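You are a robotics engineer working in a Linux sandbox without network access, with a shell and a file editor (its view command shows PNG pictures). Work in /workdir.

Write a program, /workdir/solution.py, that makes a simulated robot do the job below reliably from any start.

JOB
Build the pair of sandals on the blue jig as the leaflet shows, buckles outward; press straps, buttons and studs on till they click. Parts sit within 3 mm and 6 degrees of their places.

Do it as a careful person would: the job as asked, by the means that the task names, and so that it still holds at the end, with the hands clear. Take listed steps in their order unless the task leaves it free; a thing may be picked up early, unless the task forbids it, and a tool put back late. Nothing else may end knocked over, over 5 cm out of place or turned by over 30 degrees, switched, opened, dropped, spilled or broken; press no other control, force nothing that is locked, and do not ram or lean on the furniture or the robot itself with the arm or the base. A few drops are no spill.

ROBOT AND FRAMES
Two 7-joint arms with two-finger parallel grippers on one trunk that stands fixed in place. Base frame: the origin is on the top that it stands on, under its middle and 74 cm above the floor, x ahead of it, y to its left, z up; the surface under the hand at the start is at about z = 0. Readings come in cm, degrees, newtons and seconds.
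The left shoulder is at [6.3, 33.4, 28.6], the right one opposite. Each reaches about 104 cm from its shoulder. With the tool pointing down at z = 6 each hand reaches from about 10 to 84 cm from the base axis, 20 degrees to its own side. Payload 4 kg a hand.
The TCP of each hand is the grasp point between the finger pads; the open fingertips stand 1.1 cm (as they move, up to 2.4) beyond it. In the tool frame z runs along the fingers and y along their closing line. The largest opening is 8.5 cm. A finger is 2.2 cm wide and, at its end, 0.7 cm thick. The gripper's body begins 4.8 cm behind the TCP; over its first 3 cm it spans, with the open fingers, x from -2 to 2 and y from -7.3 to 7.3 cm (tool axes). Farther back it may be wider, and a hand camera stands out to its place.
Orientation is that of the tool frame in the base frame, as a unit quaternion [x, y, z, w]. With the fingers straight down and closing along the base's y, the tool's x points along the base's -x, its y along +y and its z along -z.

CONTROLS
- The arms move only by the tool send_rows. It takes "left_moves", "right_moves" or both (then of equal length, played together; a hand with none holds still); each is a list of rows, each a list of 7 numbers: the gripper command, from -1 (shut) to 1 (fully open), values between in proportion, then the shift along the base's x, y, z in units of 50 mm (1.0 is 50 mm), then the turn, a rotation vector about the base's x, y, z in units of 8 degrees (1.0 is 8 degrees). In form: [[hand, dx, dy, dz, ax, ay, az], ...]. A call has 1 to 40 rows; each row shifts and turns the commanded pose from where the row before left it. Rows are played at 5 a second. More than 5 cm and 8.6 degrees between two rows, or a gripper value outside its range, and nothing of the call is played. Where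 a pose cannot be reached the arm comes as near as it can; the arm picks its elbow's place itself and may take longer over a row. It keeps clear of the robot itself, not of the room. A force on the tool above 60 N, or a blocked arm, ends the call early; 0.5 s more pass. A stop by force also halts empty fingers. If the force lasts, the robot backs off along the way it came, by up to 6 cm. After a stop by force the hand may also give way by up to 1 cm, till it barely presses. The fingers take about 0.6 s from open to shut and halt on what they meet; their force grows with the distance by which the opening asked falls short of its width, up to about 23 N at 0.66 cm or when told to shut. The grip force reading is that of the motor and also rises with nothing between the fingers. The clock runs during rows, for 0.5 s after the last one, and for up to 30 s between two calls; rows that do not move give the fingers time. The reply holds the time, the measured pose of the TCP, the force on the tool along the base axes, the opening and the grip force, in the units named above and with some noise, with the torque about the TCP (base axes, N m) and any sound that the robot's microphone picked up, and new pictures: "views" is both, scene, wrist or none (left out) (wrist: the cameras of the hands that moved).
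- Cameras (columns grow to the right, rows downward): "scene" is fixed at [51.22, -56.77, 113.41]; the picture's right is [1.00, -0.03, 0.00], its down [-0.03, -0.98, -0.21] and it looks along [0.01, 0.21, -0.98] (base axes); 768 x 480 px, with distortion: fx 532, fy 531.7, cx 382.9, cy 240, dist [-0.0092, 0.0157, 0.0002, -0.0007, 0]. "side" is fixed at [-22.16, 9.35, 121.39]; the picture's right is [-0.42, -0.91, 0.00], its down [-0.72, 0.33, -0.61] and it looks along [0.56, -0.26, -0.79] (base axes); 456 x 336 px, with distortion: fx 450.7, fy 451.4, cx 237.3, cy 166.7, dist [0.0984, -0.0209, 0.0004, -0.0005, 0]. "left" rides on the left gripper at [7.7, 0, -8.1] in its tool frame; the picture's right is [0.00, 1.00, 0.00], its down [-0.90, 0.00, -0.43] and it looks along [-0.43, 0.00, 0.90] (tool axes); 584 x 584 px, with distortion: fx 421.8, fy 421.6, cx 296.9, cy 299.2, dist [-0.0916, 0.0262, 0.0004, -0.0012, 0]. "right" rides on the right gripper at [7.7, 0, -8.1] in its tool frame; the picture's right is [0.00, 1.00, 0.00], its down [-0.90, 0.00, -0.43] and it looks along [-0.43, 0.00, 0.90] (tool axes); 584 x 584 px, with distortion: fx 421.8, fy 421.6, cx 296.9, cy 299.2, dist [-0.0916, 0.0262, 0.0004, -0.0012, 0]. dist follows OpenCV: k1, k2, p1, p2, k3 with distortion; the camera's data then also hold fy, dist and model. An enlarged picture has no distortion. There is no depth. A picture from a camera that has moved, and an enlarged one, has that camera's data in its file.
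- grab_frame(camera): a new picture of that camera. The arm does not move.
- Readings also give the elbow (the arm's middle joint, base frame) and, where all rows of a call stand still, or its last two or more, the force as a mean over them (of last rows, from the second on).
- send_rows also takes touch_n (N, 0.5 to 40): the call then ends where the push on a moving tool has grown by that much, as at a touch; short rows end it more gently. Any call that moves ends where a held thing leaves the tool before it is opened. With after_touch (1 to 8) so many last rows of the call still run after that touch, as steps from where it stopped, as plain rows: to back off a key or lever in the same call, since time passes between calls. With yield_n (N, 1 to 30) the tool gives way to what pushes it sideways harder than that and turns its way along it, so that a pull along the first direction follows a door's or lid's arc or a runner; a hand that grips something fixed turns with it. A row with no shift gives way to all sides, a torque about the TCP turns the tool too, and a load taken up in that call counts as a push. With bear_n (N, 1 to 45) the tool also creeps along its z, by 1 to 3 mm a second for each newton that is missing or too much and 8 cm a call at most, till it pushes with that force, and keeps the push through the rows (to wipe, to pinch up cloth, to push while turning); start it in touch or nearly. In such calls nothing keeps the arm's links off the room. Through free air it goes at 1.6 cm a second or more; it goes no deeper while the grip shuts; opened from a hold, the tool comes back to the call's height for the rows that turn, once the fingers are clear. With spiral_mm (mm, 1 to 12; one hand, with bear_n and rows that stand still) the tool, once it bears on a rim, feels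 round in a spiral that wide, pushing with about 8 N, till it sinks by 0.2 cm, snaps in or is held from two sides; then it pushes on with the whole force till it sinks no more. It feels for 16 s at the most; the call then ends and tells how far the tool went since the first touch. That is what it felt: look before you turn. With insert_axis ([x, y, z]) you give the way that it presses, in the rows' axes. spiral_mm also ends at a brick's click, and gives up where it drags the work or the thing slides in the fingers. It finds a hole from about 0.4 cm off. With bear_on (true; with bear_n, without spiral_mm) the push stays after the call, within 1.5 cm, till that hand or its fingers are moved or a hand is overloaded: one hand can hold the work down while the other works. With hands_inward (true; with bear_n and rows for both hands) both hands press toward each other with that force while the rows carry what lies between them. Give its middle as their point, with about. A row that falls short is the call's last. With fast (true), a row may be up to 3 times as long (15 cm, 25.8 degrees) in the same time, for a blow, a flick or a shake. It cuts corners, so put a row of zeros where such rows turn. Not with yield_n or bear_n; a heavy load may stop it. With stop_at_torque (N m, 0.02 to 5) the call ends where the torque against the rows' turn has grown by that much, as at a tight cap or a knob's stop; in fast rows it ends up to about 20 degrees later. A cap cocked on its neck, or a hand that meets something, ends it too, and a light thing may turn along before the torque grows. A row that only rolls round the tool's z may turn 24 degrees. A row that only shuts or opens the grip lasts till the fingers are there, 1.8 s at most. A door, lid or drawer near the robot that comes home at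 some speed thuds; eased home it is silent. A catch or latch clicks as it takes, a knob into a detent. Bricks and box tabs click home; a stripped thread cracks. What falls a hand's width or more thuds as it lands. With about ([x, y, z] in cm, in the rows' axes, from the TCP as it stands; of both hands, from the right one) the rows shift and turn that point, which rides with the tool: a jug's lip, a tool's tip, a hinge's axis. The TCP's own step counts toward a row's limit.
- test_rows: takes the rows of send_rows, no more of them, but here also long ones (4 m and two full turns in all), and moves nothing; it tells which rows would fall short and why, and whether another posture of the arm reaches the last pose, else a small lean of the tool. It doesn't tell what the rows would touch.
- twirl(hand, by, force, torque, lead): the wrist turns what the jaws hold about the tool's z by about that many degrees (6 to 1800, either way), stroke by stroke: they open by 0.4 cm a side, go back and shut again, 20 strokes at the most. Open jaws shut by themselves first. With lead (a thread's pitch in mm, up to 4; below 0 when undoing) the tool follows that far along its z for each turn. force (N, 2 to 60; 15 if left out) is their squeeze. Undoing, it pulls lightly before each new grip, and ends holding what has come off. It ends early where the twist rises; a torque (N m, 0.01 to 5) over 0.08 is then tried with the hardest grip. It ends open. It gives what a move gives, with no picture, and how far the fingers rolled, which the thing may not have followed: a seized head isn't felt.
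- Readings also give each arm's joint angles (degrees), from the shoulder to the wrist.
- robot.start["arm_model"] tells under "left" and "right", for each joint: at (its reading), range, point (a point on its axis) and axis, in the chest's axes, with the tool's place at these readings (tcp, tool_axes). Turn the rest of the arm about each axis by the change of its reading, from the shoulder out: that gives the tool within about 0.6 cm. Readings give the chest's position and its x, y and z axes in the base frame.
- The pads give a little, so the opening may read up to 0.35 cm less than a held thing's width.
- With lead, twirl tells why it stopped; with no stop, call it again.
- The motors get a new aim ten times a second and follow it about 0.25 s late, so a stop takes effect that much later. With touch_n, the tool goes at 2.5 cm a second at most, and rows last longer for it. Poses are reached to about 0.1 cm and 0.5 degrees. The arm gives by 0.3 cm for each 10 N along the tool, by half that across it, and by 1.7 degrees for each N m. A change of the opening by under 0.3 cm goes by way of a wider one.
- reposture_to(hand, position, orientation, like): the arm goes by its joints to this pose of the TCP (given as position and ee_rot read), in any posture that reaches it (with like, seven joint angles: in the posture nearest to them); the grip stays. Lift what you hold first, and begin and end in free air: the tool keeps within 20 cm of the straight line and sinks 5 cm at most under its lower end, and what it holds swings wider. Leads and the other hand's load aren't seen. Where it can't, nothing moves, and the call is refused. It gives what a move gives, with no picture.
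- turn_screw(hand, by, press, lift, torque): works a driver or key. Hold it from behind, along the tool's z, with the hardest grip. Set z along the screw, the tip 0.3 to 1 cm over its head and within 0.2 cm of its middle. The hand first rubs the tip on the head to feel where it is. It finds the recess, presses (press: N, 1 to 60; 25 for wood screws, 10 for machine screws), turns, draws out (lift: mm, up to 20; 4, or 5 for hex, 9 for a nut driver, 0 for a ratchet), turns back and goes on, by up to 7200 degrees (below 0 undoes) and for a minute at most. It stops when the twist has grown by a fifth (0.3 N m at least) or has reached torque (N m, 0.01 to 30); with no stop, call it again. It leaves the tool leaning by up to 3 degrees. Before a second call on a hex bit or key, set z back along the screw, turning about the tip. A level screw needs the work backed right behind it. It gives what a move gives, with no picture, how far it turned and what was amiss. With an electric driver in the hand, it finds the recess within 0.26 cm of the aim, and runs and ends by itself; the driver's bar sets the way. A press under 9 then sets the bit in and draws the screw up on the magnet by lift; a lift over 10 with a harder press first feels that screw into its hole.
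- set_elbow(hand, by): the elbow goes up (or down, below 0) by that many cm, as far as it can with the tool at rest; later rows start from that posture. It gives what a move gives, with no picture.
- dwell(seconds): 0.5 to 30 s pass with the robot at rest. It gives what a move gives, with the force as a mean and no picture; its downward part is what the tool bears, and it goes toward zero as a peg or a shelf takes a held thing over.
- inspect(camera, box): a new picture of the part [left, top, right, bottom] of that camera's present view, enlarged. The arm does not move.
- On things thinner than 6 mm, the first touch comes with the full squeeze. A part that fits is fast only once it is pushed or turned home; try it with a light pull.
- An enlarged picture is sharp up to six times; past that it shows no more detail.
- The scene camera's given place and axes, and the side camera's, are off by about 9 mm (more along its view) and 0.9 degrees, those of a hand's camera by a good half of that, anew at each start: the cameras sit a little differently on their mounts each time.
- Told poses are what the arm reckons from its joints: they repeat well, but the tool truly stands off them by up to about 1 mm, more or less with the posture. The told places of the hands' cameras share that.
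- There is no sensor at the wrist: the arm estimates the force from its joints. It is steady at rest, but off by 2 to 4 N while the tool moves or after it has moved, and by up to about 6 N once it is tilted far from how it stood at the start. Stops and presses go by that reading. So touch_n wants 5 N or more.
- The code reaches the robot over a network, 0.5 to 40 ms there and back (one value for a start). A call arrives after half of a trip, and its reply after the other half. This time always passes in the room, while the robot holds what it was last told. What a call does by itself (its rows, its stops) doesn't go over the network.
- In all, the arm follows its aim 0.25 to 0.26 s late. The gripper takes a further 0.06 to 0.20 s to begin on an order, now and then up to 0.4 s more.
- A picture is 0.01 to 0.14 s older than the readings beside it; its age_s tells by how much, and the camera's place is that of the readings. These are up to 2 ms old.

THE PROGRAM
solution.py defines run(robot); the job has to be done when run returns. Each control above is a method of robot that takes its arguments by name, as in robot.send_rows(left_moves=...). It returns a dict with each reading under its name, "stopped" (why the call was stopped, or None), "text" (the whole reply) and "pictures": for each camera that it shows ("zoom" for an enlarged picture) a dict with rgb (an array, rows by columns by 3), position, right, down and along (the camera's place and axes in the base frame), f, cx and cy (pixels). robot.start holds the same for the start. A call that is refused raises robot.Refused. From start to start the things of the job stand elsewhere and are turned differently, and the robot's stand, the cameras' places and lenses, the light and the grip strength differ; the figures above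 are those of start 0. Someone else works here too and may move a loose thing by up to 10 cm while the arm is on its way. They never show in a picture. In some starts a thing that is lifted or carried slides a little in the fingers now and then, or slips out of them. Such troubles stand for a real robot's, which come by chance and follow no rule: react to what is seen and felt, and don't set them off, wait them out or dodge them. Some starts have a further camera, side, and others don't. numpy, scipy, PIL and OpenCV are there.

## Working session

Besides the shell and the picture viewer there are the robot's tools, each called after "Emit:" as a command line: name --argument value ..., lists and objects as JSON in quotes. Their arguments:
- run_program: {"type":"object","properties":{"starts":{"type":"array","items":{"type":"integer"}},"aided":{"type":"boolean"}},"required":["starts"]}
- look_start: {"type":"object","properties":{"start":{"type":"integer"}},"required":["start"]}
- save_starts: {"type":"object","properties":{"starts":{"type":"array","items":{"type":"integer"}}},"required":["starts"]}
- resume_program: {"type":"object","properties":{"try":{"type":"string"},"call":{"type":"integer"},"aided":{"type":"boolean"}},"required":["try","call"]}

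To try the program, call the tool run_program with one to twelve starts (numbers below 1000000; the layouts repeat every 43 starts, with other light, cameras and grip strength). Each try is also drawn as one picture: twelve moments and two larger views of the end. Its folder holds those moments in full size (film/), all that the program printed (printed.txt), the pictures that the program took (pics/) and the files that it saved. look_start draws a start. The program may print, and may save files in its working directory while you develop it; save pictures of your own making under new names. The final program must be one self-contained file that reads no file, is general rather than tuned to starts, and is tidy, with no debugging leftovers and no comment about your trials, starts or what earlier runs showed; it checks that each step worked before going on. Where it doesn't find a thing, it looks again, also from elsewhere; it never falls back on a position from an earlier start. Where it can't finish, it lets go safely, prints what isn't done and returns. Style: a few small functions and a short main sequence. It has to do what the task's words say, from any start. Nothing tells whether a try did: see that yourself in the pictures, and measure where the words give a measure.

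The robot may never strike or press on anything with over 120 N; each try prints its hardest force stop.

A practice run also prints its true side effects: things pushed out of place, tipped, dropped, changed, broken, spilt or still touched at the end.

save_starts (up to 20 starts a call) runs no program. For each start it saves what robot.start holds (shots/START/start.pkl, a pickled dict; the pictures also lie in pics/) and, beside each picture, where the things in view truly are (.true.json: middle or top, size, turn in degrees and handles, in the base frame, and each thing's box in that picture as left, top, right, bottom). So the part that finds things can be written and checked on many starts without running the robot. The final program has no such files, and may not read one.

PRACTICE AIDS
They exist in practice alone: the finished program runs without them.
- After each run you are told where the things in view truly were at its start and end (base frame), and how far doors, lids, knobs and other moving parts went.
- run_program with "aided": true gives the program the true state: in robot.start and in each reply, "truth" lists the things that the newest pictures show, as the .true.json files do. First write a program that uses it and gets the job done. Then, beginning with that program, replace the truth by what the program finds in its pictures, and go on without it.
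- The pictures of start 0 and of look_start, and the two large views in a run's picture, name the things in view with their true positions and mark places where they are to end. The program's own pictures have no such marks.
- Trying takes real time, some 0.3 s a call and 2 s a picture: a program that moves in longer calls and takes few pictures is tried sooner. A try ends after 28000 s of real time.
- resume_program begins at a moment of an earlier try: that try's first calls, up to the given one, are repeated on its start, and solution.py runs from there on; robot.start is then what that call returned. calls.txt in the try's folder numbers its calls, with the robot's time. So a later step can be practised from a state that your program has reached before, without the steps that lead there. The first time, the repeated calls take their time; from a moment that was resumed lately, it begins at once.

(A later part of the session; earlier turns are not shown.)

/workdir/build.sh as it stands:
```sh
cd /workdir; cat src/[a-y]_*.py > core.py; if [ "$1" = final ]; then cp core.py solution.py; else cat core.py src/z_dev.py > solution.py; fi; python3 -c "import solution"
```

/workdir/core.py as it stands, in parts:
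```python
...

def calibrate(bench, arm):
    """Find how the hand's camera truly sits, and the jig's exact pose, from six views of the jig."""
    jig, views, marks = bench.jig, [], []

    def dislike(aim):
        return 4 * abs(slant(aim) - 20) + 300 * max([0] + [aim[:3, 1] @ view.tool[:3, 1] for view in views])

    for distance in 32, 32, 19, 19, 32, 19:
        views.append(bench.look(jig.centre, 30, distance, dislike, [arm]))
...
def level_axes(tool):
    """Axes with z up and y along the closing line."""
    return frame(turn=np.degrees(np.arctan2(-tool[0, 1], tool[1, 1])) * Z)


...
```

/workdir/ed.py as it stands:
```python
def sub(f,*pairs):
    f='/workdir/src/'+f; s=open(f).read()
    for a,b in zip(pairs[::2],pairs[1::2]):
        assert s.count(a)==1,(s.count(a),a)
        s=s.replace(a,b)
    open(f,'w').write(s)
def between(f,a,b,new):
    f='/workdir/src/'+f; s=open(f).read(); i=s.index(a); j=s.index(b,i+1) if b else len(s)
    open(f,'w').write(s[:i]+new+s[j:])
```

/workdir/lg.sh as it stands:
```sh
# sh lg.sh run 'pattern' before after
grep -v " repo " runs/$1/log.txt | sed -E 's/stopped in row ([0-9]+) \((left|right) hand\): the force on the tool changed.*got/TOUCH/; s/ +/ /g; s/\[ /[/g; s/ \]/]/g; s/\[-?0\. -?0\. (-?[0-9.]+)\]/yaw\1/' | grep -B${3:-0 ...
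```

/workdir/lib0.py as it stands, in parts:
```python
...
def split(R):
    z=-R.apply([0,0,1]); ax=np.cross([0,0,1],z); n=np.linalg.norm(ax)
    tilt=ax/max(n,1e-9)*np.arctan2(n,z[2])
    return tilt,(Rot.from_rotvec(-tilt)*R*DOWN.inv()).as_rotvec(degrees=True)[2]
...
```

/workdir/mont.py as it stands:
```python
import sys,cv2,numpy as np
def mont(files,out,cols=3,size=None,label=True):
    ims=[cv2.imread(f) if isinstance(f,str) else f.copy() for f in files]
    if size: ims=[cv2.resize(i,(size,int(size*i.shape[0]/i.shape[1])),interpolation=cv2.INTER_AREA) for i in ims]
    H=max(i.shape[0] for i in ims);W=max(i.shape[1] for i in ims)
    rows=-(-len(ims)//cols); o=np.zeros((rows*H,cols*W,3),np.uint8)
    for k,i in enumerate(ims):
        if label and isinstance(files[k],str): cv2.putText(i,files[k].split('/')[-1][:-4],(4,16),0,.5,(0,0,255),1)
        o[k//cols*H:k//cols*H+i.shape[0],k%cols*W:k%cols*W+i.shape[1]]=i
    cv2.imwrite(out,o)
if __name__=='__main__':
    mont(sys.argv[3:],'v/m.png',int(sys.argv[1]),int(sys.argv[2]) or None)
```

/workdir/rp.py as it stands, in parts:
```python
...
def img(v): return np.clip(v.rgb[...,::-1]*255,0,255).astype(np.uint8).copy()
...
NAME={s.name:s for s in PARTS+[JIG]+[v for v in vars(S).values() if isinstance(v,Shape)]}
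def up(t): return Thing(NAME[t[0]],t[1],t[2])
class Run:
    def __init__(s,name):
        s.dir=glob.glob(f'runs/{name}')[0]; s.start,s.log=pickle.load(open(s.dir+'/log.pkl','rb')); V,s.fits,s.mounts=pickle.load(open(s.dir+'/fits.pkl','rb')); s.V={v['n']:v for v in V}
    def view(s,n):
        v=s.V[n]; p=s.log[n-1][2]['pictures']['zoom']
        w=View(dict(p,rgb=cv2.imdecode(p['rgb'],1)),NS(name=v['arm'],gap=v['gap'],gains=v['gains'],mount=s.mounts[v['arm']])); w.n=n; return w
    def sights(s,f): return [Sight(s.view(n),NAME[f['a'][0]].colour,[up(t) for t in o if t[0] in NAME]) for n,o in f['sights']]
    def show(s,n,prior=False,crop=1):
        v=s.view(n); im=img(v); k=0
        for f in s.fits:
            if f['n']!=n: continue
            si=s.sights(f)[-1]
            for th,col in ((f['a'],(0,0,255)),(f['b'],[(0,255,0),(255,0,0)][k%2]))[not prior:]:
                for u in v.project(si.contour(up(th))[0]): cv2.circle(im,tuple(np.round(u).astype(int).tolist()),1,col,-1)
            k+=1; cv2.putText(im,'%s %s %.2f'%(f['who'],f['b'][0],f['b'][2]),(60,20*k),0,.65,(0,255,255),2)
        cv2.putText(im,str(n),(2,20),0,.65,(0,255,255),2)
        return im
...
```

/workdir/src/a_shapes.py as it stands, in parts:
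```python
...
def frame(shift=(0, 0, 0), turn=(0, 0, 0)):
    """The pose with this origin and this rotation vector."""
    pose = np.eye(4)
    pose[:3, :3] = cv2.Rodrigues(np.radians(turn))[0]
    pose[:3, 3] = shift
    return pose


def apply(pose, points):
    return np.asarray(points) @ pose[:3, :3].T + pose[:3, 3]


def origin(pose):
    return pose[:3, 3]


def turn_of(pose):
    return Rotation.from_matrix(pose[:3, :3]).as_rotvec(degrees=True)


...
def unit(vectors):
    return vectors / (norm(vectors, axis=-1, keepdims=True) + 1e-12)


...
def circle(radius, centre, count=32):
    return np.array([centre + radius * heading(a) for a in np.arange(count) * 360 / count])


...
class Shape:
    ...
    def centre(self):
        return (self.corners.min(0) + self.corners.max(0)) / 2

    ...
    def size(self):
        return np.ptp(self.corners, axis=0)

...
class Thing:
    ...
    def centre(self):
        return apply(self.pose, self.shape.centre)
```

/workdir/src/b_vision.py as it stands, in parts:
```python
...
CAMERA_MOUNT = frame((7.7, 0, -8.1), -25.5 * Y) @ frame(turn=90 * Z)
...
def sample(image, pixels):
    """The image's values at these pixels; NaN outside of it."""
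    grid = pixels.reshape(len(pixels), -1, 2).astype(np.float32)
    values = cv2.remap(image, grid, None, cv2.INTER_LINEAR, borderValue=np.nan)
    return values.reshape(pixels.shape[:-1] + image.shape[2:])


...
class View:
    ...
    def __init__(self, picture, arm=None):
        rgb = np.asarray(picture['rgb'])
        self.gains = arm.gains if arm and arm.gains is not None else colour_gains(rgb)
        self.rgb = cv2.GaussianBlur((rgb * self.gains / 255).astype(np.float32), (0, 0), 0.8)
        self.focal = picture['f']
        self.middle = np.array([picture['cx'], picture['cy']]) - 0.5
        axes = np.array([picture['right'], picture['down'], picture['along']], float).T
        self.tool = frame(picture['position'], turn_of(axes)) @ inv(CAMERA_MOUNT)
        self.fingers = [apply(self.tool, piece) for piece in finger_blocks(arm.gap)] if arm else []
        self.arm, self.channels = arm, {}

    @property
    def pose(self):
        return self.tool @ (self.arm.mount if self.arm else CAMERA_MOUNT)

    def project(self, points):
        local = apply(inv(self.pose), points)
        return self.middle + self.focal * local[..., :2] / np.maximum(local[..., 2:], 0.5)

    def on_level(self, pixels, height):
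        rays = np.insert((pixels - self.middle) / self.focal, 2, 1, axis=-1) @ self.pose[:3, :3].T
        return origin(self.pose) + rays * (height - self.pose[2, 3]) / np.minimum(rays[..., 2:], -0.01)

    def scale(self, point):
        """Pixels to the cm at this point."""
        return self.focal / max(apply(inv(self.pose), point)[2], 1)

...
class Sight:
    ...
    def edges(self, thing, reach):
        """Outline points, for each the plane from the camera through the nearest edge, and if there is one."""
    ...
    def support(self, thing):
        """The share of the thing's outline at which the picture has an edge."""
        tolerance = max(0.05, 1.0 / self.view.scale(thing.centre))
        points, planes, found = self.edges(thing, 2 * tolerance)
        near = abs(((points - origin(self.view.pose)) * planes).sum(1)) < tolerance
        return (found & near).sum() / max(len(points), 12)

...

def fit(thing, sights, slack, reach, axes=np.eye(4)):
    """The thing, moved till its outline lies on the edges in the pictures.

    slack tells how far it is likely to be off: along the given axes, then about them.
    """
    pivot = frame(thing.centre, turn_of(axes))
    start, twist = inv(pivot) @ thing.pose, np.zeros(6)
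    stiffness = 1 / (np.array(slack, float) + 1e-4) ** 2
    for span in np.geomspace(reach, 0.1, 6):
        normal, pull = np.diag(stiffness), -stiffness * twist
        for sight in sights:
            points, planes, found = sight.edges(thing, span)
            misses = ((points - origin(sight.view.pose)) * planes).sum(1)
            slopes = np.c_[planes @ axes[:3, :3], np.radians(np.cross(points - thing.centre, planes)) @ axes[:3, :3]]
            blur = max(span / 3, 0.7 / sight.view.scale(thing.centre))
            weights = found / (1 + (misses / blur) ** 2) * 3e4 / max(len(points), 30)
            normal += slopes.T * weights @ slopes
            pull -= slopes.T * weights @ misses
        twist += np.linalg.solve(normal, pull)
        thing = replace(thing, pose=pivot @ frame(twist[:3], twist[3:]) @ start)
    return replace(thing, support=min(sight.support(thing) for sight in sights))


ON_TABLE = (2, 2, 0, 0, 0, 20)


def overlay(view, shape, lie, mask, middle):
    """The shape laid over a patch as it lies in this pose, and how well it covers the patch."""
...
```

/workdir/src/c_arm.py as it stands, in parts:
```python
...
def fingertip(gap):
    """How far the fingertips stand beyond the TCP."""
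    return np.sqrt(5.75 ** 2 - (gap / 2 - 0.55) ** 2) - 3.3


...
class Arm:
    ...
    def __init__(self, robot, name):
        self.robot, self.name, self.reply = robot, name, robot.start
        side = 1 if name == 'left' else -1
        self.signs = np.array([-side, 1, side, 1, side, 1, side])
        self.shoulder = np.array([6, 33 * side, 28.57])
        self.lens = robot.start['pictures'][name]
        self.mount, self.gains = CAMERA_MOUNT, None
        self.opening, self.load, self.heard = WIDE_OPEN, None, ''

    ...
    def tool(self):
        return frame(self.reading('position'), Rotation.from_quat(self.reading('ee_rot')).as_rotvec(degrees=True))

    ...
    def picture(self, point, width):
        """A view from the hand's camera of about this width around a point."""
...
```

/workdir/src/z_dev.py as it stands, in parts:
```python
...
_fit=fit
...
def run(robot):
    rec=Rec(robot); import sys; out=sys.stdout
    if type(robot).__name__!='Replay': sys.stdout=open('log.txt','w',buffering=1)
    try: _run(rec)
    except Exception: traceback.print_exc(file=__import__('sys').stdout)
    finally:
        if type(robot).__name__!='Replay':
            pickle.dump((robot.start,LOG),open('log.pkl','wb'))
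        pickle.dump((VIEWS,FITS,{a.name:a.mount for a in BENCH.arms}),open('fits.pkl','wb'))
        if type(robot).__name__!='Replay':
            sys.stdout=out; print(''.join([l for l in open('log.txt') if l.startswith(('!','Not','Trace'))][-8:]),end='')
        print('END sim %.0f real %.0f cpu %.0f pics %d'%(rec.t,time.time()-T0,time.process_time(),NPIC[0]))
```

Emit:
run_program --starts '[4]' --aided true

```text
start 4: the program ran to its end; ended at 137 s after 128 calls; force stops 0; side effects: none; picture: runs/014_start4/film.png
truly, at the start (base frame, cm): left sandal sole middle [30.9, -2.7, 1.2], turned 131.0 degrees; left footbed middle [17.6, -1.9, 2.0], turned -45.0 degrees; heel cushion middle [45.0, -4.4, 0.6], turned -142.0 degrees; large flower middle [32.2, 12.0, 2.0], turned -73.0 degrees; small flower middle [30.5, 17.7, 2.0], turned -73.0 degrees; right sandal sole middle [48.2, -37.4, 1.2], turned 137.0 degrees; right footbed middle [56.5, -42.3, 2.0], turned -44.0 degrees; heel cushion middle [37.8, -48.1, 0.6], turned -114.0 degrees; large flower middle [66.4, -30.9, 2.0], turned -32.0 degrees; small flower middle [71.5, -34.1, 2.0], turned -32.0 degrees; left toe strap middle [18.0, 23.5, 3.1], turned 66.0 degrees; left middle strap middle [18.0, -15.4, 3.4], turned -44.0 degrees; left heel strap middle [21.4, 11.9, 2.6], turned 120.0 degrees; flower button middle [45.5, 0.8, 0.6], turned 13.0 degrees; strap stud middle [8.7, 4.2, 0.6], turned -9.0 degrees; right toe strap middle [63.8, -47.2, 3.1], turned -35.0 degrees
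truly, at the end (base frame, cm): left sandal sole middle [30.9, -2.7, 1.2], turned 131.0 degrees; left footbed middle [17.6, -1.9, 2.0], turned -45.0 degrees; heel cushion middle [45.0, -4.4, 0.6], turned -142.0 degrees; large flower middle [32.2, 12.0, 2.0], turned -73.0 degrees; small flower middle [30.5, 17.7, 2.0], turned -73.0 degrees; right sandal sole middle [48.2, -37.4, 1.2], turned 137.0 degrees; right footbed middle [56.5, -42.3, 2.0], turned -44.0 degrees; heel cushion middle [37.8, -48.1, 0.6], turned -114.0 degrees; large flower middle [66.4, -30.9, 2.0], turned -32.0 degrees; small flower middle [71.5, -34.1, 2.0], turned -32.0 degrees; left toe strap middle [18.0, 23.5, 3.1], turned 66.0 degrees; left middle strap middle [18.0, -15.4, 3.4], turned -44.0 degrees; left heel strap middle [21.4, 11.9, 2.6], turned 120.0 degrees; flower button middle [45.5, 0.8, 0.6], turned 13.0 degrees; strap stud middle [8.7, 4.2, 0.6], turned -9.0 degrees; right toe strap middle [63.8, -47.2, 3.1], turned -35.0 degrees
down -4,-2,-4 settle -2,-1,-1 -3,-1,-2 -3,-1,-2 -3,-1,-2 -3,-1,-2 -3,-1,-2
+ -3,-4,-2 -3,-7,-2 2,5,-3 3,2,-2 3,-1,-2 1,4,-1
- 1,6,-2 2,-1,-2 3,2,-3 2,5,-3 -4,-4,0 -4,-1,-1
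+-.1 -2,7,-1 1,0,-2 -3,1,-1 1,3,-4 -2,2,-2 0,0,-5
+ -2,1,-3 -5,1,-4 2,5,-4 -1,5,-4 -4,5,-4 -2,3,-4
- 2,4,-2 4,4,-3 -1,0,-3 2,0,-3 5,0,-3 8,0,-3
+-.1 -6,-1,-4 0,-3,1 2,2,2 -2,-2,1 0,4,1 -1,-1,1
up -2,1,0 dn -1,-1,-2 -1,1,-2 -1,-2,-2 -2,-1,-3 -2,1,-4 -2,1,-5
up 4,-2,0 dnT 0,-1,0 4,0,-2 -2,0,1 3,2,5 2,2,0 -3,-1,-4
updown -1,1,2 2,3,-5 -2,0,3 -4,0,-1 -2,0,0 2,5,-4
down -2,0,-1 settle -1,0,1 -2,0,0 -2,0,0 -1,0,0 -1,0,0 -2,0,0
+ -2,-3,0 -6,4,-2 -5,0,-2 -5,-3,-2 -1,-1,-3 -1,-5,0
- -1,-2,0 -1,1,0 -1,4,0 5,-4,0 4,0,-1 4,3,0
+-.1 -3,1,1 3,2,-3 1,3,-5 1,-1,1 -1,1,0 2,-1,2
+ 0,-1,4 -3,-1,4 3,3,4 -1,2,3 -4,2,4 -7,2,4
- -4,2,4 -1,2,4 2,2,4 -5,0,2 -1,0,2 2,0,2
+-.1 -6,1,-1 6,-1,-5 -1,2,4 -1,-2,-1 3,0,-1 1,-3,-2
up -2,-1,5 dn 1,-3,-4 1,-1,-4 0,-1,-4 1,-2,-5 -1,-3,3 2,-3,1
up -1,0,0 dnT 1,-2,3 0,0,-1 0,-2,-5 3,-3,2 1,-1,-4 0,-3,0
updown 0,-2,4 4,-1,-5 0,-2,2 1,-3,-5 5,1,1 2,-6,-2
```

```bash
cd /workdir && sh build.sh && cat > t17.py <<'E'
from rp import *
ims=[]
for s,k in ((0,2),(1,8),(4,3),(6,9),(3,2),(7,9)):
    r=Run('012_start%d'%s)
    ns=sorted({f['n'] for f in r.fits if f['who']=='calibrate'}); n=ns[k]
    v=r.view(n); im=img(v); im=np.clip(im*1.5,0,255).astype(np.uint8)
    K=1.5; im=cv2.resize(im,None,fx=K,fy=K,interpolation=cv2.INTER_CUBIC)
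    for p in (v.fingers[0],v.fingers[3]):
        u=(v.project(p)+.5)*K-.5
        for q in u: cv2.circle(im,tuple((q*16).round().astype(int).tolist()),24,(0,255,0),-1,cv2.LINE_AA,4)
    im=im[int(310*K):int(570*K)].copy()
    cv2.putText(im,'%d: %d %s %.2f'%(s,n,v.arm.name,v.arm.gap),(2,20),0,.65,(0,255,255),2)
    ims.append(im)
mont(ims,'v/m.png',2)
E
python3 t17.py && echo ok
```

```text
ok
```

View /workdir/v/m.png

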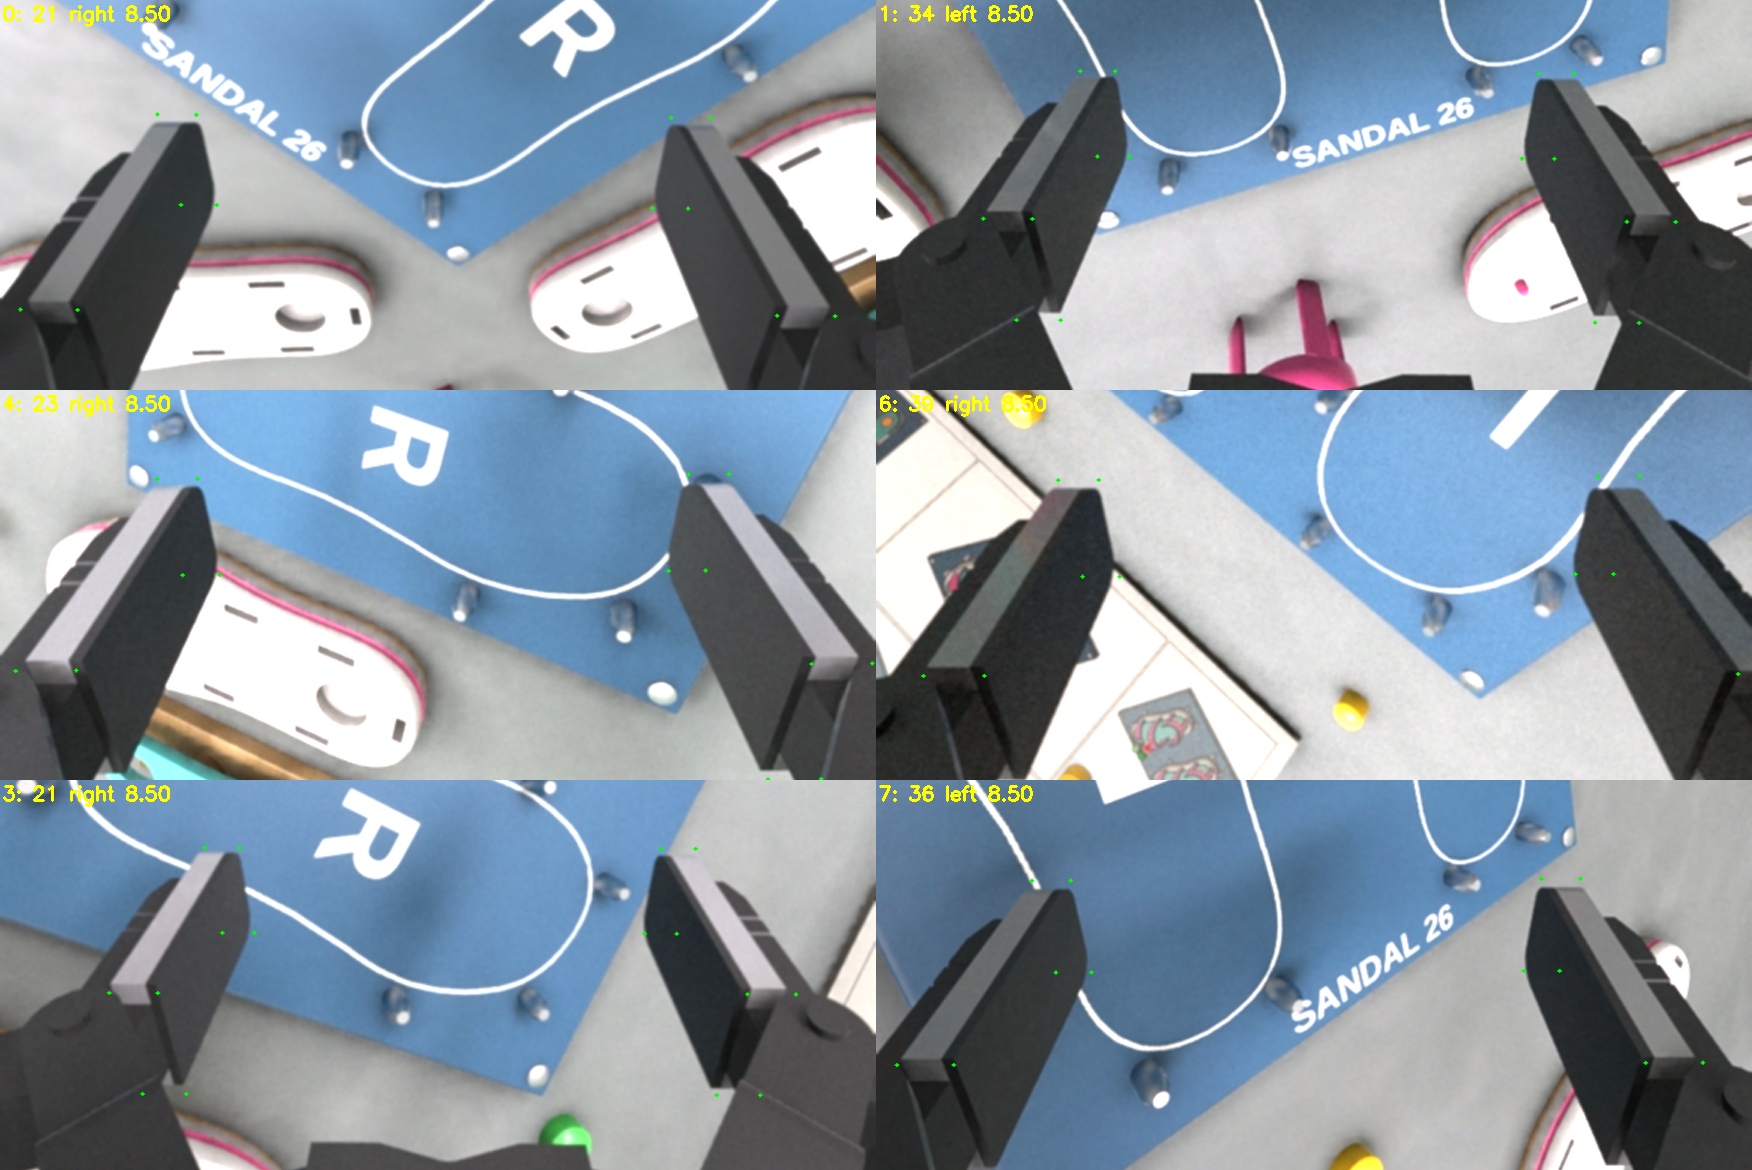

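```bash
cd /workdir && ls src runs | head -40
```

```text
runs:
003_start2
004_start20
005_start20
006_start20
007_start0
008_start0
008_start23
009_start0
009_start28
009_start9
010_start0
010_start28
010_start9
011_start20
012_start0
012_start1
012_start3
012_start4
012_start6
012_start7
013_start4
014_start4

src:
a_shapes.py
b_vision.py
c_arm.py
d_bench.py
e_know.py
f_plan.py
g_work.py
z_dev.py
```

```bash
cd /workdir && cat > t18.py <<'E'
from rp import *
tip=fingertip(8.5); g=4.25
def lines(s): return [((-1.1,s*g,tip-.6),(-1.1,s*g,tip-3.2),(0,-s,0)),((-.5,s*g,tip),(.5,s*g,tip),(0,-s,0)),((1.0,s*(g+.2),tip-.1),(1.0,s*(g+.55),tip-.1),(1,0,1))]
for s in (0,1,3,4,6,7):
    r=Run('012_start%d'%s)
    ns=sorted({f['n'] for f in r.fits if f['who']=='calibrate'})
    for part in ns[:6],ns[6:]:
        D=[]
        for n in part:
            v=r.view(n); val=np.log(v.rgb.max(2)+.1); row=[];P=[]
            for a,b,o in lines(1)+lines(-1):
                p=apply(v.tool,np.linspace(a,b,9)); u=v.project(p); t=unit(u[-1]-u[0]); nn=np.array([t[1],-t[0]]); nn*=np.sign(nn@(v.project(p[0]+.01*v.tool[:3,:3]@o)-u[0]))
                off=np.arange(-10,10.1,.25); pr=sample(v.rgb.max(2),u[:,None]+nn*off[:,None]); gr=gaussian_filter1d(np.nanmedian(pr,0),3,order=1)
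                row.append(off[gr.argmax()]/v.scale(p[4]))
                c=origin(v.arm.mount); pl=unit(np.cross(np.subtract(a,c),np.subtract(b,c))); P.append(pl*np.sign(pl@o))
            D.append(row)
        d=np.median(D,0); e=np.linalg.lstsq(np.array(P),d,rcond=None)[0]
        print(s,v.arm.name[0],d,'sd',np.std(D,0).mean().round(3),'shift',e)
E
python3 t18.py 2>/dev/null; sh lg.sh 012_start6 "PLAN|right sole|MISS|calibrate" | sed -n '1,55p' | awk '!/calibrate/ || NR%2==0'
```

```text
0 r [-0.1   0.02  0.01 -0.09  0.04  0.01] sd 0.058 shift [ 0.09  0.01 -0.04]
0 l [-0.08 -0.02 -0.02 -0.06  0.04 -0.01] sd 0.053 shift [ 0.06  0.03 -0.06]
1 r [-0.13 -0.02 -0.1  -0.01  0.06 -0.09] sd 0.043 shift [-0.01  0.06 -0.08]
1 l [-0.03  0.02 -0.17 -0.05  0.01 -0.16] sd 0.045 shift [-0.08 -0.01 -0.1 ]
3 r [ 0.04  0.08  0.01 -0.09 -0.02 -0.1 ] sd 0.031 shift [-0.03 -0.06 -0.  ]
3 l [-0.1   0.02 -0.02 -0.09  0.04 -0.02] sd 0.061 shift [ 0.07  0.01 -0.06]
4 r [-0.06  0.07 -0.03 -0.1   0.04  0.01] sd 0.067 shift [ 0.02 -0.02  0.01]
4 l [ 0.03  0.07 -0.03 -0.01 -0.02 -0.08] sd 0.014 shift [-0.07 -0.03  0.03]
6 l [-0.09  0.02 -0.13 -0.13 -0.03 -0.11] sd 0.054 shift [ 0.05 -0.02 -0.18]
6 r [-0.03  0.1  -0.07 -0.12 -0.03 -0.06] sd 0.043 shift [ 0.   -0.06 -0.04]
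7 r [-0.13 -0.04 -0.07 -0.11 -0.01 -0.01] sd 0.045 shift [ 0.12  0.01 -0.18]
7 l [-0.08  0.04 -0.01 -0.11 -0.01 -0.14] sd 0.034 shift [ 0.03 -0.02 -0.1 ]
 fit #20 calibrate jig yaw0.02 [-0.3 -0. 0.] 0.89
 fit #22 calibrate jig yaw0. [0. 0.2 -0.] 0.90
 fit #24 calibrate jig yaw0. [0.2 0.2 0.] 0.82
 fit #26 calibrate jig [0. -0.01 0.] [0.1 0.4 -0.] 0.83
 fit #28 calibrate jig [-0.01 -0. 0.01] [0.1 0.3 0.] 0.84
 fit #30 calibrate jig [-0. 0.01 0.01] [-0.1 -0.2 0.] 0.85
--
 fit #33 calibrate jig [0.55 -0.28 0.88] yaw0.5 0.79
 fit #35 calibrate jig [0. 0.62 0.94] yaw0.3 0.83
 fit #37 calibrate jig [-0.97 0.26 0.61] yaw0.5 0.59
 fit #39 calibrate jig [-0.53 -0.94 0.18] yaw0.5 0.56
 fit #41 calibrate jig [0.01 1.27 0.51] yaw0.3 0.76
 fit #43 calibrate jig [0.88 0.38 0.54] yaw0.5 0.66
--
right sole [10.19 -19.73 0.] yaw-112.1 0.99
--
 rec #45 right sole [7.88 -19.02 -0.] yaw79.9 0.10
--
 rec #53 right sole [10.41 -19.7 -0.] yaw-112.4 0.80
PLAN right sole [10.41 -19.7 -0.] yaw-112.4 0.8 left tilt 10 cost 77 55 home
 fit #56 pick_up right sole [0.24 -0.12 0.] yaw0.3 0.84
--
 fit #60 check_load right sole [-0.06 0.23 0.] yaw0. 0.73
--
 fit #63 check_load right sole yaw-0. [-0. -0. 0.] 0.75
--
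 fit #65 check_load right sole yaw-0. [0. 0. 0.] 0.80
--
 fit #74 put_down right sole [0.04 -0.27 0.] yaw0.1 0.42
 fit #74 put_down right sole [0.07 -0.09 0.45] [-4.2 -0.5 0.8] 0.96
--
PLAN left sole [30.41 7.88 0.] yaw97.3 0.72 left tilt 0 cost 9 34 home
--
PLAN heel cushion [8.9 -4.51 -0.] yaw-0.2 1.0 left tilt 30 cost 158 160 home
--
PLAN heel cushion [41.9 -34.29 -0.] yaw-1.1 0.99 right tilt 0 cost 22 57 home
--
 fit #130 aim_at right sole [-0.09 -0.43 0.] yaw0.9 0.49
--
 fit #132 aim_at right sole [0.04 -0.23 0.] yaw-1.2 0.43
--
! MISS heel cushion
--
```

```bash
cd /workdir && cat > e2.py <<'E'
from ed import *
between('b_vision.py',"def fit(","ON_TABLE =",'''def fit(thing, sights, slack, reach, axes=np.eye(4)):
    """The thing, moved till its outline lies on the edges in the pictures.

    slack tells how far it is likely to be off: along the given axes, then about them.
    A seventh unknown lets the outline swell or shrink a little, as light and colour make it seem to.
    """
    pivot = frame(thing.centre, turn_of(axes))
    start, twist = inv(pivot) @ thing.pose, np.zeros(7)
    stiffness = 1 / (np.r_[slack, 0.03] + 1e-4) ** 2
    for span in np.geomspace(reach, 0.1, 6):
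        normal, pull = np.diag(stiffness), -stiffness * twist
        for sight in sights:
            points, planes, found = sight.edges(thing, span)
            misses = ((points - origin(sight.view.pose)) * planes).sum(1) + twist[6]
            levers = np.radians(np.cross(points - thing.centre, planes))
            slopes = np.c_[planes @ axes[:3, :3], levers @ axes[:3, :3], np.ones(len(points))]
            blur = max(span / 3, 0.7 / sight.view.scale(thing.centre))
            weights = found / (1 + (misses / blur) ** 2) * 3e4 / max(len(points), 30)
            normal += slopes.T * weights @ slopes
            pull -= slopes.T * weights @ misses
        twist += np.linalg.solve(normal, pull)
        thing = replace(thing, pose=pivot @ frame(twist[:3], twist[3:6]) @ start)
    global SWELL; SWELL = twist[6]
    return replace(thing, support=min(sight.support(thing) for sight in sights))


''')
E
python3 e2.py; sh build.sh; cat > t19.py <<'E'
from rp import *
from collections import defaultdict
SW=defaultdict(list)
for s in (0,1,3,4,6,7):
    r=Run('012_start%d'%s); D=defaultdict(list); last=None
    for f in r.fits:
        nm=f['b'][0]
        if f['who'] in('pick_up','aim_at','check_load') and f['b'][2]>.45 and (f['who'],nm)!=last:
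            key=nm.replace('left ','').replace('right ','').replace('yellow ','').replace('green ','')
            h=r.V[f['n']]['arm'][0]
            if len(D[h,f['who'],key])>=3: continue
            big=NAME[nm].size.max()>4
            t=S._fit(up(f['b']),r.sights(f),(.3,.3,.3*big,0,0,1),.25)
            if t.support>.7: D[h,f['who'],key].append(t.pose[2,3]-(f['b'][1][2,3] if f['who']!='aim_at' else {'jig':0,'sole':.9}.get(key,1.62))); SW[f['who'],key].append((S.SWELL,t.support,D[h,f['who'],key][-1],h=='l'))
    for h in 'lr': print(s,h,'; '.join('%s %s %.2f'%(k[1][:2],k[2][:4],np.median(v)) for k,v in sorted(D.items()) if k[0]==h and v and abs(np.median(v))>.004))
for k,v in sorted(SW.items()): v=np.array(v); print(k,len(v),'swell %.3f sd %.3f sup %.2f dz %.2f'%(v[:,0].mean(),v[:,0].std(),v[:,1].mean(),np.median(v[:,2])))
E
time python3 t19.py
```

```text
0 l ai sole 0.16; ch foot 0.06; ch heel 0.11; pi foot 0.17; pi heel 0.19
0 r ai midd 0.09; ai sole 0.02; ai toe  0.12; ch foot 0.12; ch heel 0.05; ch sole -0.13; ch toe  0.06; pi foot 0.06; pi heel 0.10; pi midd 0.03; pi sole -0.10; pi toe  0.07
1 l ai sole 0.21; ch midd 0.11; ch toe  0.09; pi midd 0.15; pi toe  0.06
1 r ai jig -0.04; ai midd 0.10; ai sole 0.08; ai toe  0.05; ch foot 0.06; ch heel 0.03; ch midd 0.02; ch sole -0.16; ch toe  0.09; pi foot 0.03; pi heel 0.10; pi midd 0.06; pi sole -0.10; pi toe  0.08
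3 l ai jig 0.12; ai sole 0.22; ch foot 0.03; ch midd 0.03; ch sole -0.15; pi foot 0.15; pi heel 0.16; pi midd 0.17; pi sole 0.04
3 r ai midd 0.13; ai toe  0.04; ch foot 0.05; ch heel -0.02; ch midd -0.02; ch sole -0.12; ch toe  0.04; pi foot 0.04; pi heel 0.05; pi midd 0.08; pi sole -0.10; pi toe  0.06
4 l ai jig 0.06; ai sole 0.09; ch foot -0.05; ch midd -0.02; ch sole -0.15; pi foot 0.11; pi midd 0.16; pi sole -0.03
4 r ai jig -0.09; ai midd 0.05; ai sole -0.01; ai toe  0.14; ch foot -0.02; ch heel -0.07; ch midd -0.03; ch sole -0.17; ch toe  -0.02; pi foot -0.03; pi heel -0.01; pi midd 0.03; pi sole -0.16; pi toe  0.02
6 l ai jig 0.11; ai sole 0.27; ch heel 0.09; ch midd 0.12; ch sole -0.06; ch toe  0.13; pi heel 0.30; pi midd 0.27; pi sole 0.13; pi toe  0.27
6 r ai midd 0.05; ai sole -0.05; ai toe  0.13; ch foot 0.05; ch heel 0.01; ch toe  0.03; pi foot 0.03; pi heel 0.08; pi toe  0.43
7 l ai jig 0.05; ai midd 0.28; ai sole 0.21; ch foot -0.00; ch sole -0.11; pi foot 0.12; pi sole 0.01
7 r ai jig 0.09; ai midd 0.16; ai sole 0.07; ai toe  0.24; ch foot 0.06; ch heel 0.16; ch midd 0.09; ch sole -0.05; ch toe  0.12; pi foot 0.11; pi heel 0.17; pi midd 0.14; pi sole 0.02; pi toe  0.12
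('aim_at', 'jig') 19 swell -0.014 sd 0.013 sup 0.90 dz 0.06
('aim_at', 'middle strap') 17 swell -0.019 sd 0.007 sup 0.91 dz 0.11
('aim_at', 'sole') 36 swell 0.002 sd 0.008 sup 0.89 dz 0.10
('aim_at', 'toe strap') 18 swell -0.017 sd 0.003 sup 0.94 dz 0.12
('check_load', 'button') 18 swell -0.017 sd 0.015 sup 0.96 dz -0.00
('check_load', 'footbed') 25 swell -0.026 sd 0.007 sup 0.79 dz 0.05
('check_load', 'heel cushion') 20 swell -0.018 sd 0.021 sup 0.91 dz -0.00
('check_load', 'heel strap') 24 swell -0.012 sd 0.006 sup 0.88 dz 0.04
('check_load', 'large flower') 18 swell -0.001 sd 0.005 sup 0.90 dz 0.00
('check_load', 'middle strap') 19 swell -0.012 sd 0.006 sup 0.83 dz 0.02
('check_load', 'small flower') 18 swell -0.022 sd 0.013 sup 0.90 dz -0.00
('check_load', 'sole') 26 swell -0.003 sd 0.003 sup 0.88 dz -0.13
('check_load', 'stud') 21 swell -0.017 sd 0.010 sup 0.97 dz -0.00
('check_load', 'toe strap') 24 swell -0.011 sd 0.008 sup 0.82 dz 0.07
('pick_up', 'button') 9 swell 0.001 sd 0.007 sup 1.00 dz -0.00
('pick_up', 'footbed') 13 swell -0.014 sd 0.003 sup 0.92 dz 0.07
('pick_up', 'heel cushion') 13 swell -0.005 sd 0.006 sup 1.00 dz -0.00
('pick_up', 'heel strap') 13 swell -0.002 sd 0.003 sup 0.99 dz 0.13
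('pick_up', 'large flower') 10 swell 0.003 sd 0.007 sup 0.99 dz 0.00
('pick_up', 'middle strap') 14 swell -0.001 sd 0.003 sup 0.99 dz 0.13
('pick_up', 'small flower') 11 swell -0.020 sd 0.007 sup 0.96 dz -0.00
('pick_up', 'sole') 13 swell -0.004 sd 0.003 sup 0.89 dz -0.03
('pick_up', 'stud') 12 swell 0.002 sd 0.007 sup 1.00 dz 0.00
('pick_up', 'toe strap') 13 swell 0.001 sd 0.005 sup 0.97 dz 0.07
real	0m18.270s
user	0m18.332s
sys	0m0.341s
```

```bash
cd /workdir && cat > e3.py <<'E'
from ed import *
sub('b_vision.py',"self.focal = picture['f']","self.given_focal = picture['f']",
"""    def project(self, points):""","""    @property
    def focal(self):
        return self.given_focal * (self.arm.zoom if self.arm else 1)

    def project(self, points):""")
sub('c_arm.py',"self.mount, self.gains = CAMERA_MOUNT, None","self.mount, self.zoom, self.gains = CAMERA_MOUNT, 1.0, None")
sub('z_dev.py',"{a.name:a.mount for a in BENCH.arms}","{a.name:(a.mount,a.zoom) for a in BENCH.arms}")
s=open('rp.py').read()
s=s.replace("s.V={v['n']:v for v in V}","""s.V={v['n']:v for v in V}
        if not isinstance(s.mounts['left'],tuple):
            z={l.split()[1]:float(l.split(']')[0].split()[-1]) for l in open(s.dir+'/log.txt') if l.startswith('CAL')}
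            s.mounts={h:(m,1/(1+z.get(h,0)/100)) for h,m in s.mounts.items()}""").replace("mount=s.mounts[v['arm']]","mount=s.mounts[v['arm']][0],zoom=s.mounts[v['arm']][1]")
open('rp.py','w').write(s)
E
python3 e3.py; sh build.sh; python3 t19.py | cut -c1-200 | head -12
```

```text
0 l ai sole 0.21; ch foot 0.08; ch heel 0.14; pi foot 0.21; pi heel 0.24
0 r ai jig 0.04; ai midd 0.10; ai sole 0.07; ai toe  0.15; ch foot 0.14; ch heel 0.07; ch midd 0.02; ch sole -0.11; ch toe  0.08; pi foot 0.09; pi heel 0.14; pi midd 0.08; pi sole -0.05; pi toe  0.11
1 l ai sole 0.23; ch midd 0.13; ch toe  0.11; pi midd 0.18; pi toe  0.09
1 r ai jig -0.02; ai midd 0.11; ai sole 0.11; ai toe  0.07; ch foot 0.07; ch heel 0.04; ch midd 0.03; ch sole -0.14; ch toe  0.10; pi foot 0.05; pi heel 0.13; pi midd 0.09; pi sole -0.08; pi toe  0.10
3 l ai jig 0.16; ai sole 0.26; ch foot 0.05; ch heel 0.03; ch midd 0.06; ch sole -0.13; pi foot 0.19; pi heel 0.21; pi midd 0.22; pi sole 0.08
3 r ai midd 0.13; ai toe  0.04; ch foot 0.05; ch heel -0.02; ch midd -0.02; ch sole -0.12; ch toe  0.04; pi foot 0.05; pi heel 0.05; pi midd 0.09; pi sole -0.10; pi toe  0.07
4 l ai jig 0.15; ai sole 0.15; ch foot 0.02; ch midd 0.03; ch sole -0.09; pi foot 0.22; pi midd 0.25; pi sole 0.08
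4 r ai jig 0.01; ai midd 0.10; ai sole 0.07; ai toe  0.23; ch foot 0.05; ch heel -0.01; ch midd 0.02; ch sole -0.11; ch toe  0.04; pi foot 0.09; pi heel 0.11; pi midd 0.13; pi sole -0.04; pi toe  0.12
6 l ai jig 0.17; ai sole 0.34; ch heel 0.13; ch midd 0.15; ch sole -0.04; ch toe  0.16; pi heel 0.36; pi midd 0.32; pi sole 0.19; pi toe  0.33
6 r ai midd 0.11; ai sole -0.01; ai toe  0.20; ch foot 0.09; ch heel 0.06; ch toe  0.08; pi foot 0.10; pi heel 0.17; pi toe  0.51
7 l ai jig 0.12; ai midd 0.33; ai sole 0.26; ch foot 0.04; ch sole -0.07; pi foot 0.20; pi sole 0.08
7 r ai jig 0.10; ai midd 0.16; ai sole 0.08; ai toe  0.25; ch foot 0.07; ch heel 0.17; ch midd 0.09; ch sole -0.04; ch toe  0.13; pi foot 0.13; pi heel 0.19; pi midd 0.15; pi sole 0.03; pi toe  0.13
```

```bash
cd /workdir && cat > t20.py <<'E'
from rp import *
for s in (1,3,6):
    r=Run('012_start%d'%s); line=''
    for f in r.fits:
        nm=f['b'][0]
        if 'strap' in nm and f['who'] in('pick_up','check_load') and f['b'][2]>.45:
            t=S._fit(up(f['b']),r.sights(f),(.3,.3,.3,0,0,1),.25); u=S._fit(up(f['b']),r.sights(f),(.3,.3,.3,3,3,1),.25); v=r.view(f['n'])
            if f['who']=='pick_up': print(line); line='%d %s %s '%(s,v.arm.name[0],nm[:9]); k=0
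            k+=1
            if k<5: line+=' | %.2f (%.2f) %.2f tilt %s'%(t.pose[2,3]-f['b'][1][2,3],f['b'][1][2,3],u.centre[2]-up(f['b']).centre[2],(turn_of(u.pose@inv(t.pose))@level_axes(v.tool)[:3,:3])[:2].round(1))
    print(line)
E
python3 t20.py
```

```text
1 r right hee  | 0.15 (0.00) 0.15 tilt [-0.1 -0.1] | 0.03 (0.01) 0.05 tilt [-0.5  0.2] | 0.06 (10.45) 0.12 tilt [ 0.7 -0.1] | 0.16 (3.59) 0.09 tilt [-0.1  0.4]
1 r left heel  | 0.10 (0.00) 0.10 tilt [-0.  -0.4] | 0.04 (0.00) 0.10 tilt [-0.4 -0.8] | 0.07 (10.51) 0.12 tilt [-0.5 -0.8] | 0.18 (3.55) 0.08 tilt [-0.   0.6]
1 r right mid  | 0.09 (0.00) 0.10 tilt [ 0.1 -0.4] | 0.03 (0.01) 0.04 tilt [ 0.6 -0.3] | 0.04 (10.57) 0.06 tilt [ 0.4 -0.7] | 0.02 (3.45) 0.05 tilt [ 0.4 -0.3]
1 l left midd  | 0.18 (0.00) 0.22 tilt [ 0.4 -0.4] | 0.13 (0.12) 0.17 tilt [-0.3 -1.1] | 0.10 (10.54) 0.16 tilt [-0.4 -1. ] | 0.11 (3.73) 0.17 tilt [-0.4 -0.8]
1 l left toe   | 0.09 (0.00) 0.10 tilt [ 0.1 -0.2] | 0.11 (0.11) 0.12 tilt [-0.9 -0.4] | 0.11 (10.62) 0.11 tilt [-0.9 -0.4] | 0.06 (3.75) 0.14 tilt [-0.9 -0.5]
1 r right toe  | 0.10 (0.00) 0.11 tilt [-0.1 -0.4] | 0.10 (0.00) 0.14 tilt [ 0.9 -1.2] | 0.11 (10.50) 0.14 tilt [ 1.  -0.9] | 0.03 (3.44) 0.13 tilt [ 0.7 -0.8]

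3 r right hee  | 0.05 (0.00) 0.07 tilt [ 0.1 -0.3] | -0.02 (0.00) -0.02 tilt [ 0.2 -0. ] | -0.02 (10.49) -0.02 tilt [0.2 0. ] | -0.02 (3.55) -0.02 tilt [ 0.4 -0.3]
3 l left heel  | 0.21 (0.00) 0.21 tilt [ 0.1 -0.1] | 0.04 (0.10) 0.04 tilt [-0.1 -0.1] | 0.02 (10.61) 0.02 tilt [-0.1 -0.1] | 0.03 (3.71) 0.03 tilt [-0.1 -0.5]
3 l left midd  | 0.22 (0.00) 0.23 tilt [-0.  -0.4] | 0.05 (0.11) 0.07 tilt [ 0.3 -0.5] | 0.06 (10.67) 0.07 tilt [ 0.3 -0.5] | 0.09 (3.69) 0.13 tilt [ 0.5 -0.7]
3 r right mid  | 0.09 (0.00) 0.09 tilt [ 0.2 -0.2] | -0.02 (-0.01) 0.02 tilt [ 1.1 -0.7] | -0.01 (10.49) 0.03 tilt [ 0.9 -1.1] | -0.01 (3.56) 0.05 tilt [ 1.2 -1.1]
3 r left toe   | 0.07 (0.00) 0.08 tilt [ 0.2 -0.5] | 0.03 (0.00) 0.05 tilt [ 0.  -0.6] | 0.04 (10.44) 0.05 tilt [ 0.2 -0.7] | 0.04 (3.58) 0.04 tilt [ 0.1 -0.2]
3 r right toe  | 0.07 (0.00) 0.08 tilt [0.2 0.7] | 0.01 (0.02) -0.02 tilt [-1.1 -0.9] | 0.10 (10.47) 0.08 tilt [-0.7 -1. ] | 0.06 (0.84) 0.04 tilt [-0.8 -0.9]
3 r right toe  | 0.06 (0.00) 0.07 tilt [ 0.1 -0.4] | 0.02 (0.02) 0.03 tilt [ 0.6 -0.4] | 0.02 (10.39) 0.03 tilt [ 0.5 -0.3] | 0.08 (3.57) 0.04 tilt [ 0.6 -0.3]

6 l right hee  | 0.41 (0.00) 0.42 tilt [ 0.9 -0.4] | 0.09 (0.89) 0.08 tilt [ 0.6 -0.5]
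6 l right hee  | 0.31 (0.00) 0.35 tilt [-0.  -0.8] | 0.13 (0.10) 0.14 tilt [ 0.1 -0.5] | 0.13 (10.62) 0.13 tilt [ 0.1 -0.2] | 0.15 (3.62) 0.16 tilt [ 0.3 -1. ]
6 r left heel  | 0.17 (0.00) 0.17 tilt [ 0.1 -0.2] | 0.06 (0.01) 0.08 tilt [-0.1 -0.4] | 0.07 (10.50) 0.15 tilt [-1.  -0.9] | 0.26 (3.39) 0.23 tilt [-0.9  0.5]
6 l right mid  | 0.35 (0.00) 0.37 tilt [ 0.1 -0.7] | 0.16 (0.12) 0.17 tilt [-0.4 -0.2] | 0.15 (10.70) 0.15 tilt [-0.4 -0.2]
6 l left midd  | 0.30 (0.00) 0.31 tilt [ 0.2 -0.6] | 0.10 (0.14) 0.13 tilt [-0.  -0.7] | 0.08 (10.62) 0.12 tilt [-0.  -0.7] | 0.10 (3.58) 0.12 tilt [-0.1 -0.4]
6 r right toe  | 0.02 (0.00) 0.08 tilt [0.5 1.8] | 0.05 (0.00) 0.06 tilt [-1.1  0.5] | 0.12 (10.49) 0.11 tilt [-1.  -0.5] | 0.08 (0.80) 0.08 tilt [-0.9  0.1]
6 r right toe  | 0.51 (0.00) 0.50 tilt [ 1.7 -0.4]
6 l left toe   | 0.33 (0.00) 0.34 tilt [-0.  -0.5] | 0.15 (0.13) 0.17 tilt [-0.5 -0.4] | 0.16 (10.51) 0.18 tilt [-0.4 -0.5] | 0.16 (3.59) 0.15 tilt [-0.3  0. ]
6 r right toe  | 0.53 (0.00) 0.51 tilt [ 1.8 -0.2]
6 r right toe  | 0.47 (0.00) 0.47 tilt [ 1.7 -0.4]
```

```bash
cd /workdir && cat > t21.py <<'E'
from rp import *
for s in (1,6):
    r=Run('012_start%d'%s); D={'left':[],'right':[]}; last=None
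    for n,(name,kw,q) in enumerate(r.log,1):
        if isinstance(q,str): continue
        if name!='inspect': last=q; continue
        h=kw['camera']; p=q['pictures']['zoom']; axes=np.array([p['right'],p['down'],p['along']],float).T
        T=frame(p['position'],turn_of(axes))@inv(CAMERA_MOUNT)
        A=frame(last[h+'_position'],Rotation.from_quat(last[h+'_ee_rot']).as_rotvec(degrees=True))
        D[h].append(np.r_[origin(T)-origin(A),origin(inv(A)@T),turn_of(T@inv(A)),turn_of(inv(A)@T)])
    for h in D: print(s,h,np.mean(D[h],0),np.std(D[h],0))
print(q.keys(), p['position'],p['right'],p['f'],p['cx']); print(r.log[n-1][0]); print([k for k in r.log[55][2]])
E
python3 t21.py
```

```text
1 left [ 0.03 -0.05  0.11  0.01  0.02 -0.1   0.01 -0.01 -0.04  0.    0.02  0.04] [0.02 0.02 0.02 0.05 0.07 0.02 0.04 0.05 0.06 0.05 0.04 0.05]
1 right [-0.03  0.01 -0.   -0.02 -0.   -0.   -0.01 -0.01 -0.05  0.    0.01  0.05] [0.02 0.02 0.02 0.03 0.03 0.02 0.05 0.05 0.05 0.05 0.04 0.05]
6 left [-0.08 -0.04  0.12  0.01  0.   -0.12  0.07  0.06  0.05 -0.    0.02 -0.05] [0.02 0.02 0.02 0.08 0.06 0.03 0.04 0.05 0.05 0.08 0.07 0.05]
6 right [-0.    0.04 -0.01  0.   -0.01  0.    0.06  0.05  0.05  0.03 -0.   -0.05] [0.02 0.02 0.02 0.03 0.03 0.02 0.04 0.05 0.04 0.06 0.07 0.05]
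dict_keys(['stopped', 'text', 'time', 'left_position', 'left_ee_rot', 'left_contact_force', 'left_moment', 'left_finger_gap', 'left_gripper_force', 'left_joint angles', 'left_elbow', 'right_position', 'right_ee_rot', 'right_contact_force', 'right_moment', 'right_finger_gap', 'right_gripper_force', 'right_joint angles', 'right_elbow', 'chest position', 'chest axes', 'head pan, tilt', 'pictures']) [26.15 -2.08 22.71] [ 0.51  0.86 -0.  ] 1241.3 258.2
reposture_to
['stopped', 'text', '1.20 times; it has an f, cx and cy of its own', 'pictures']
```

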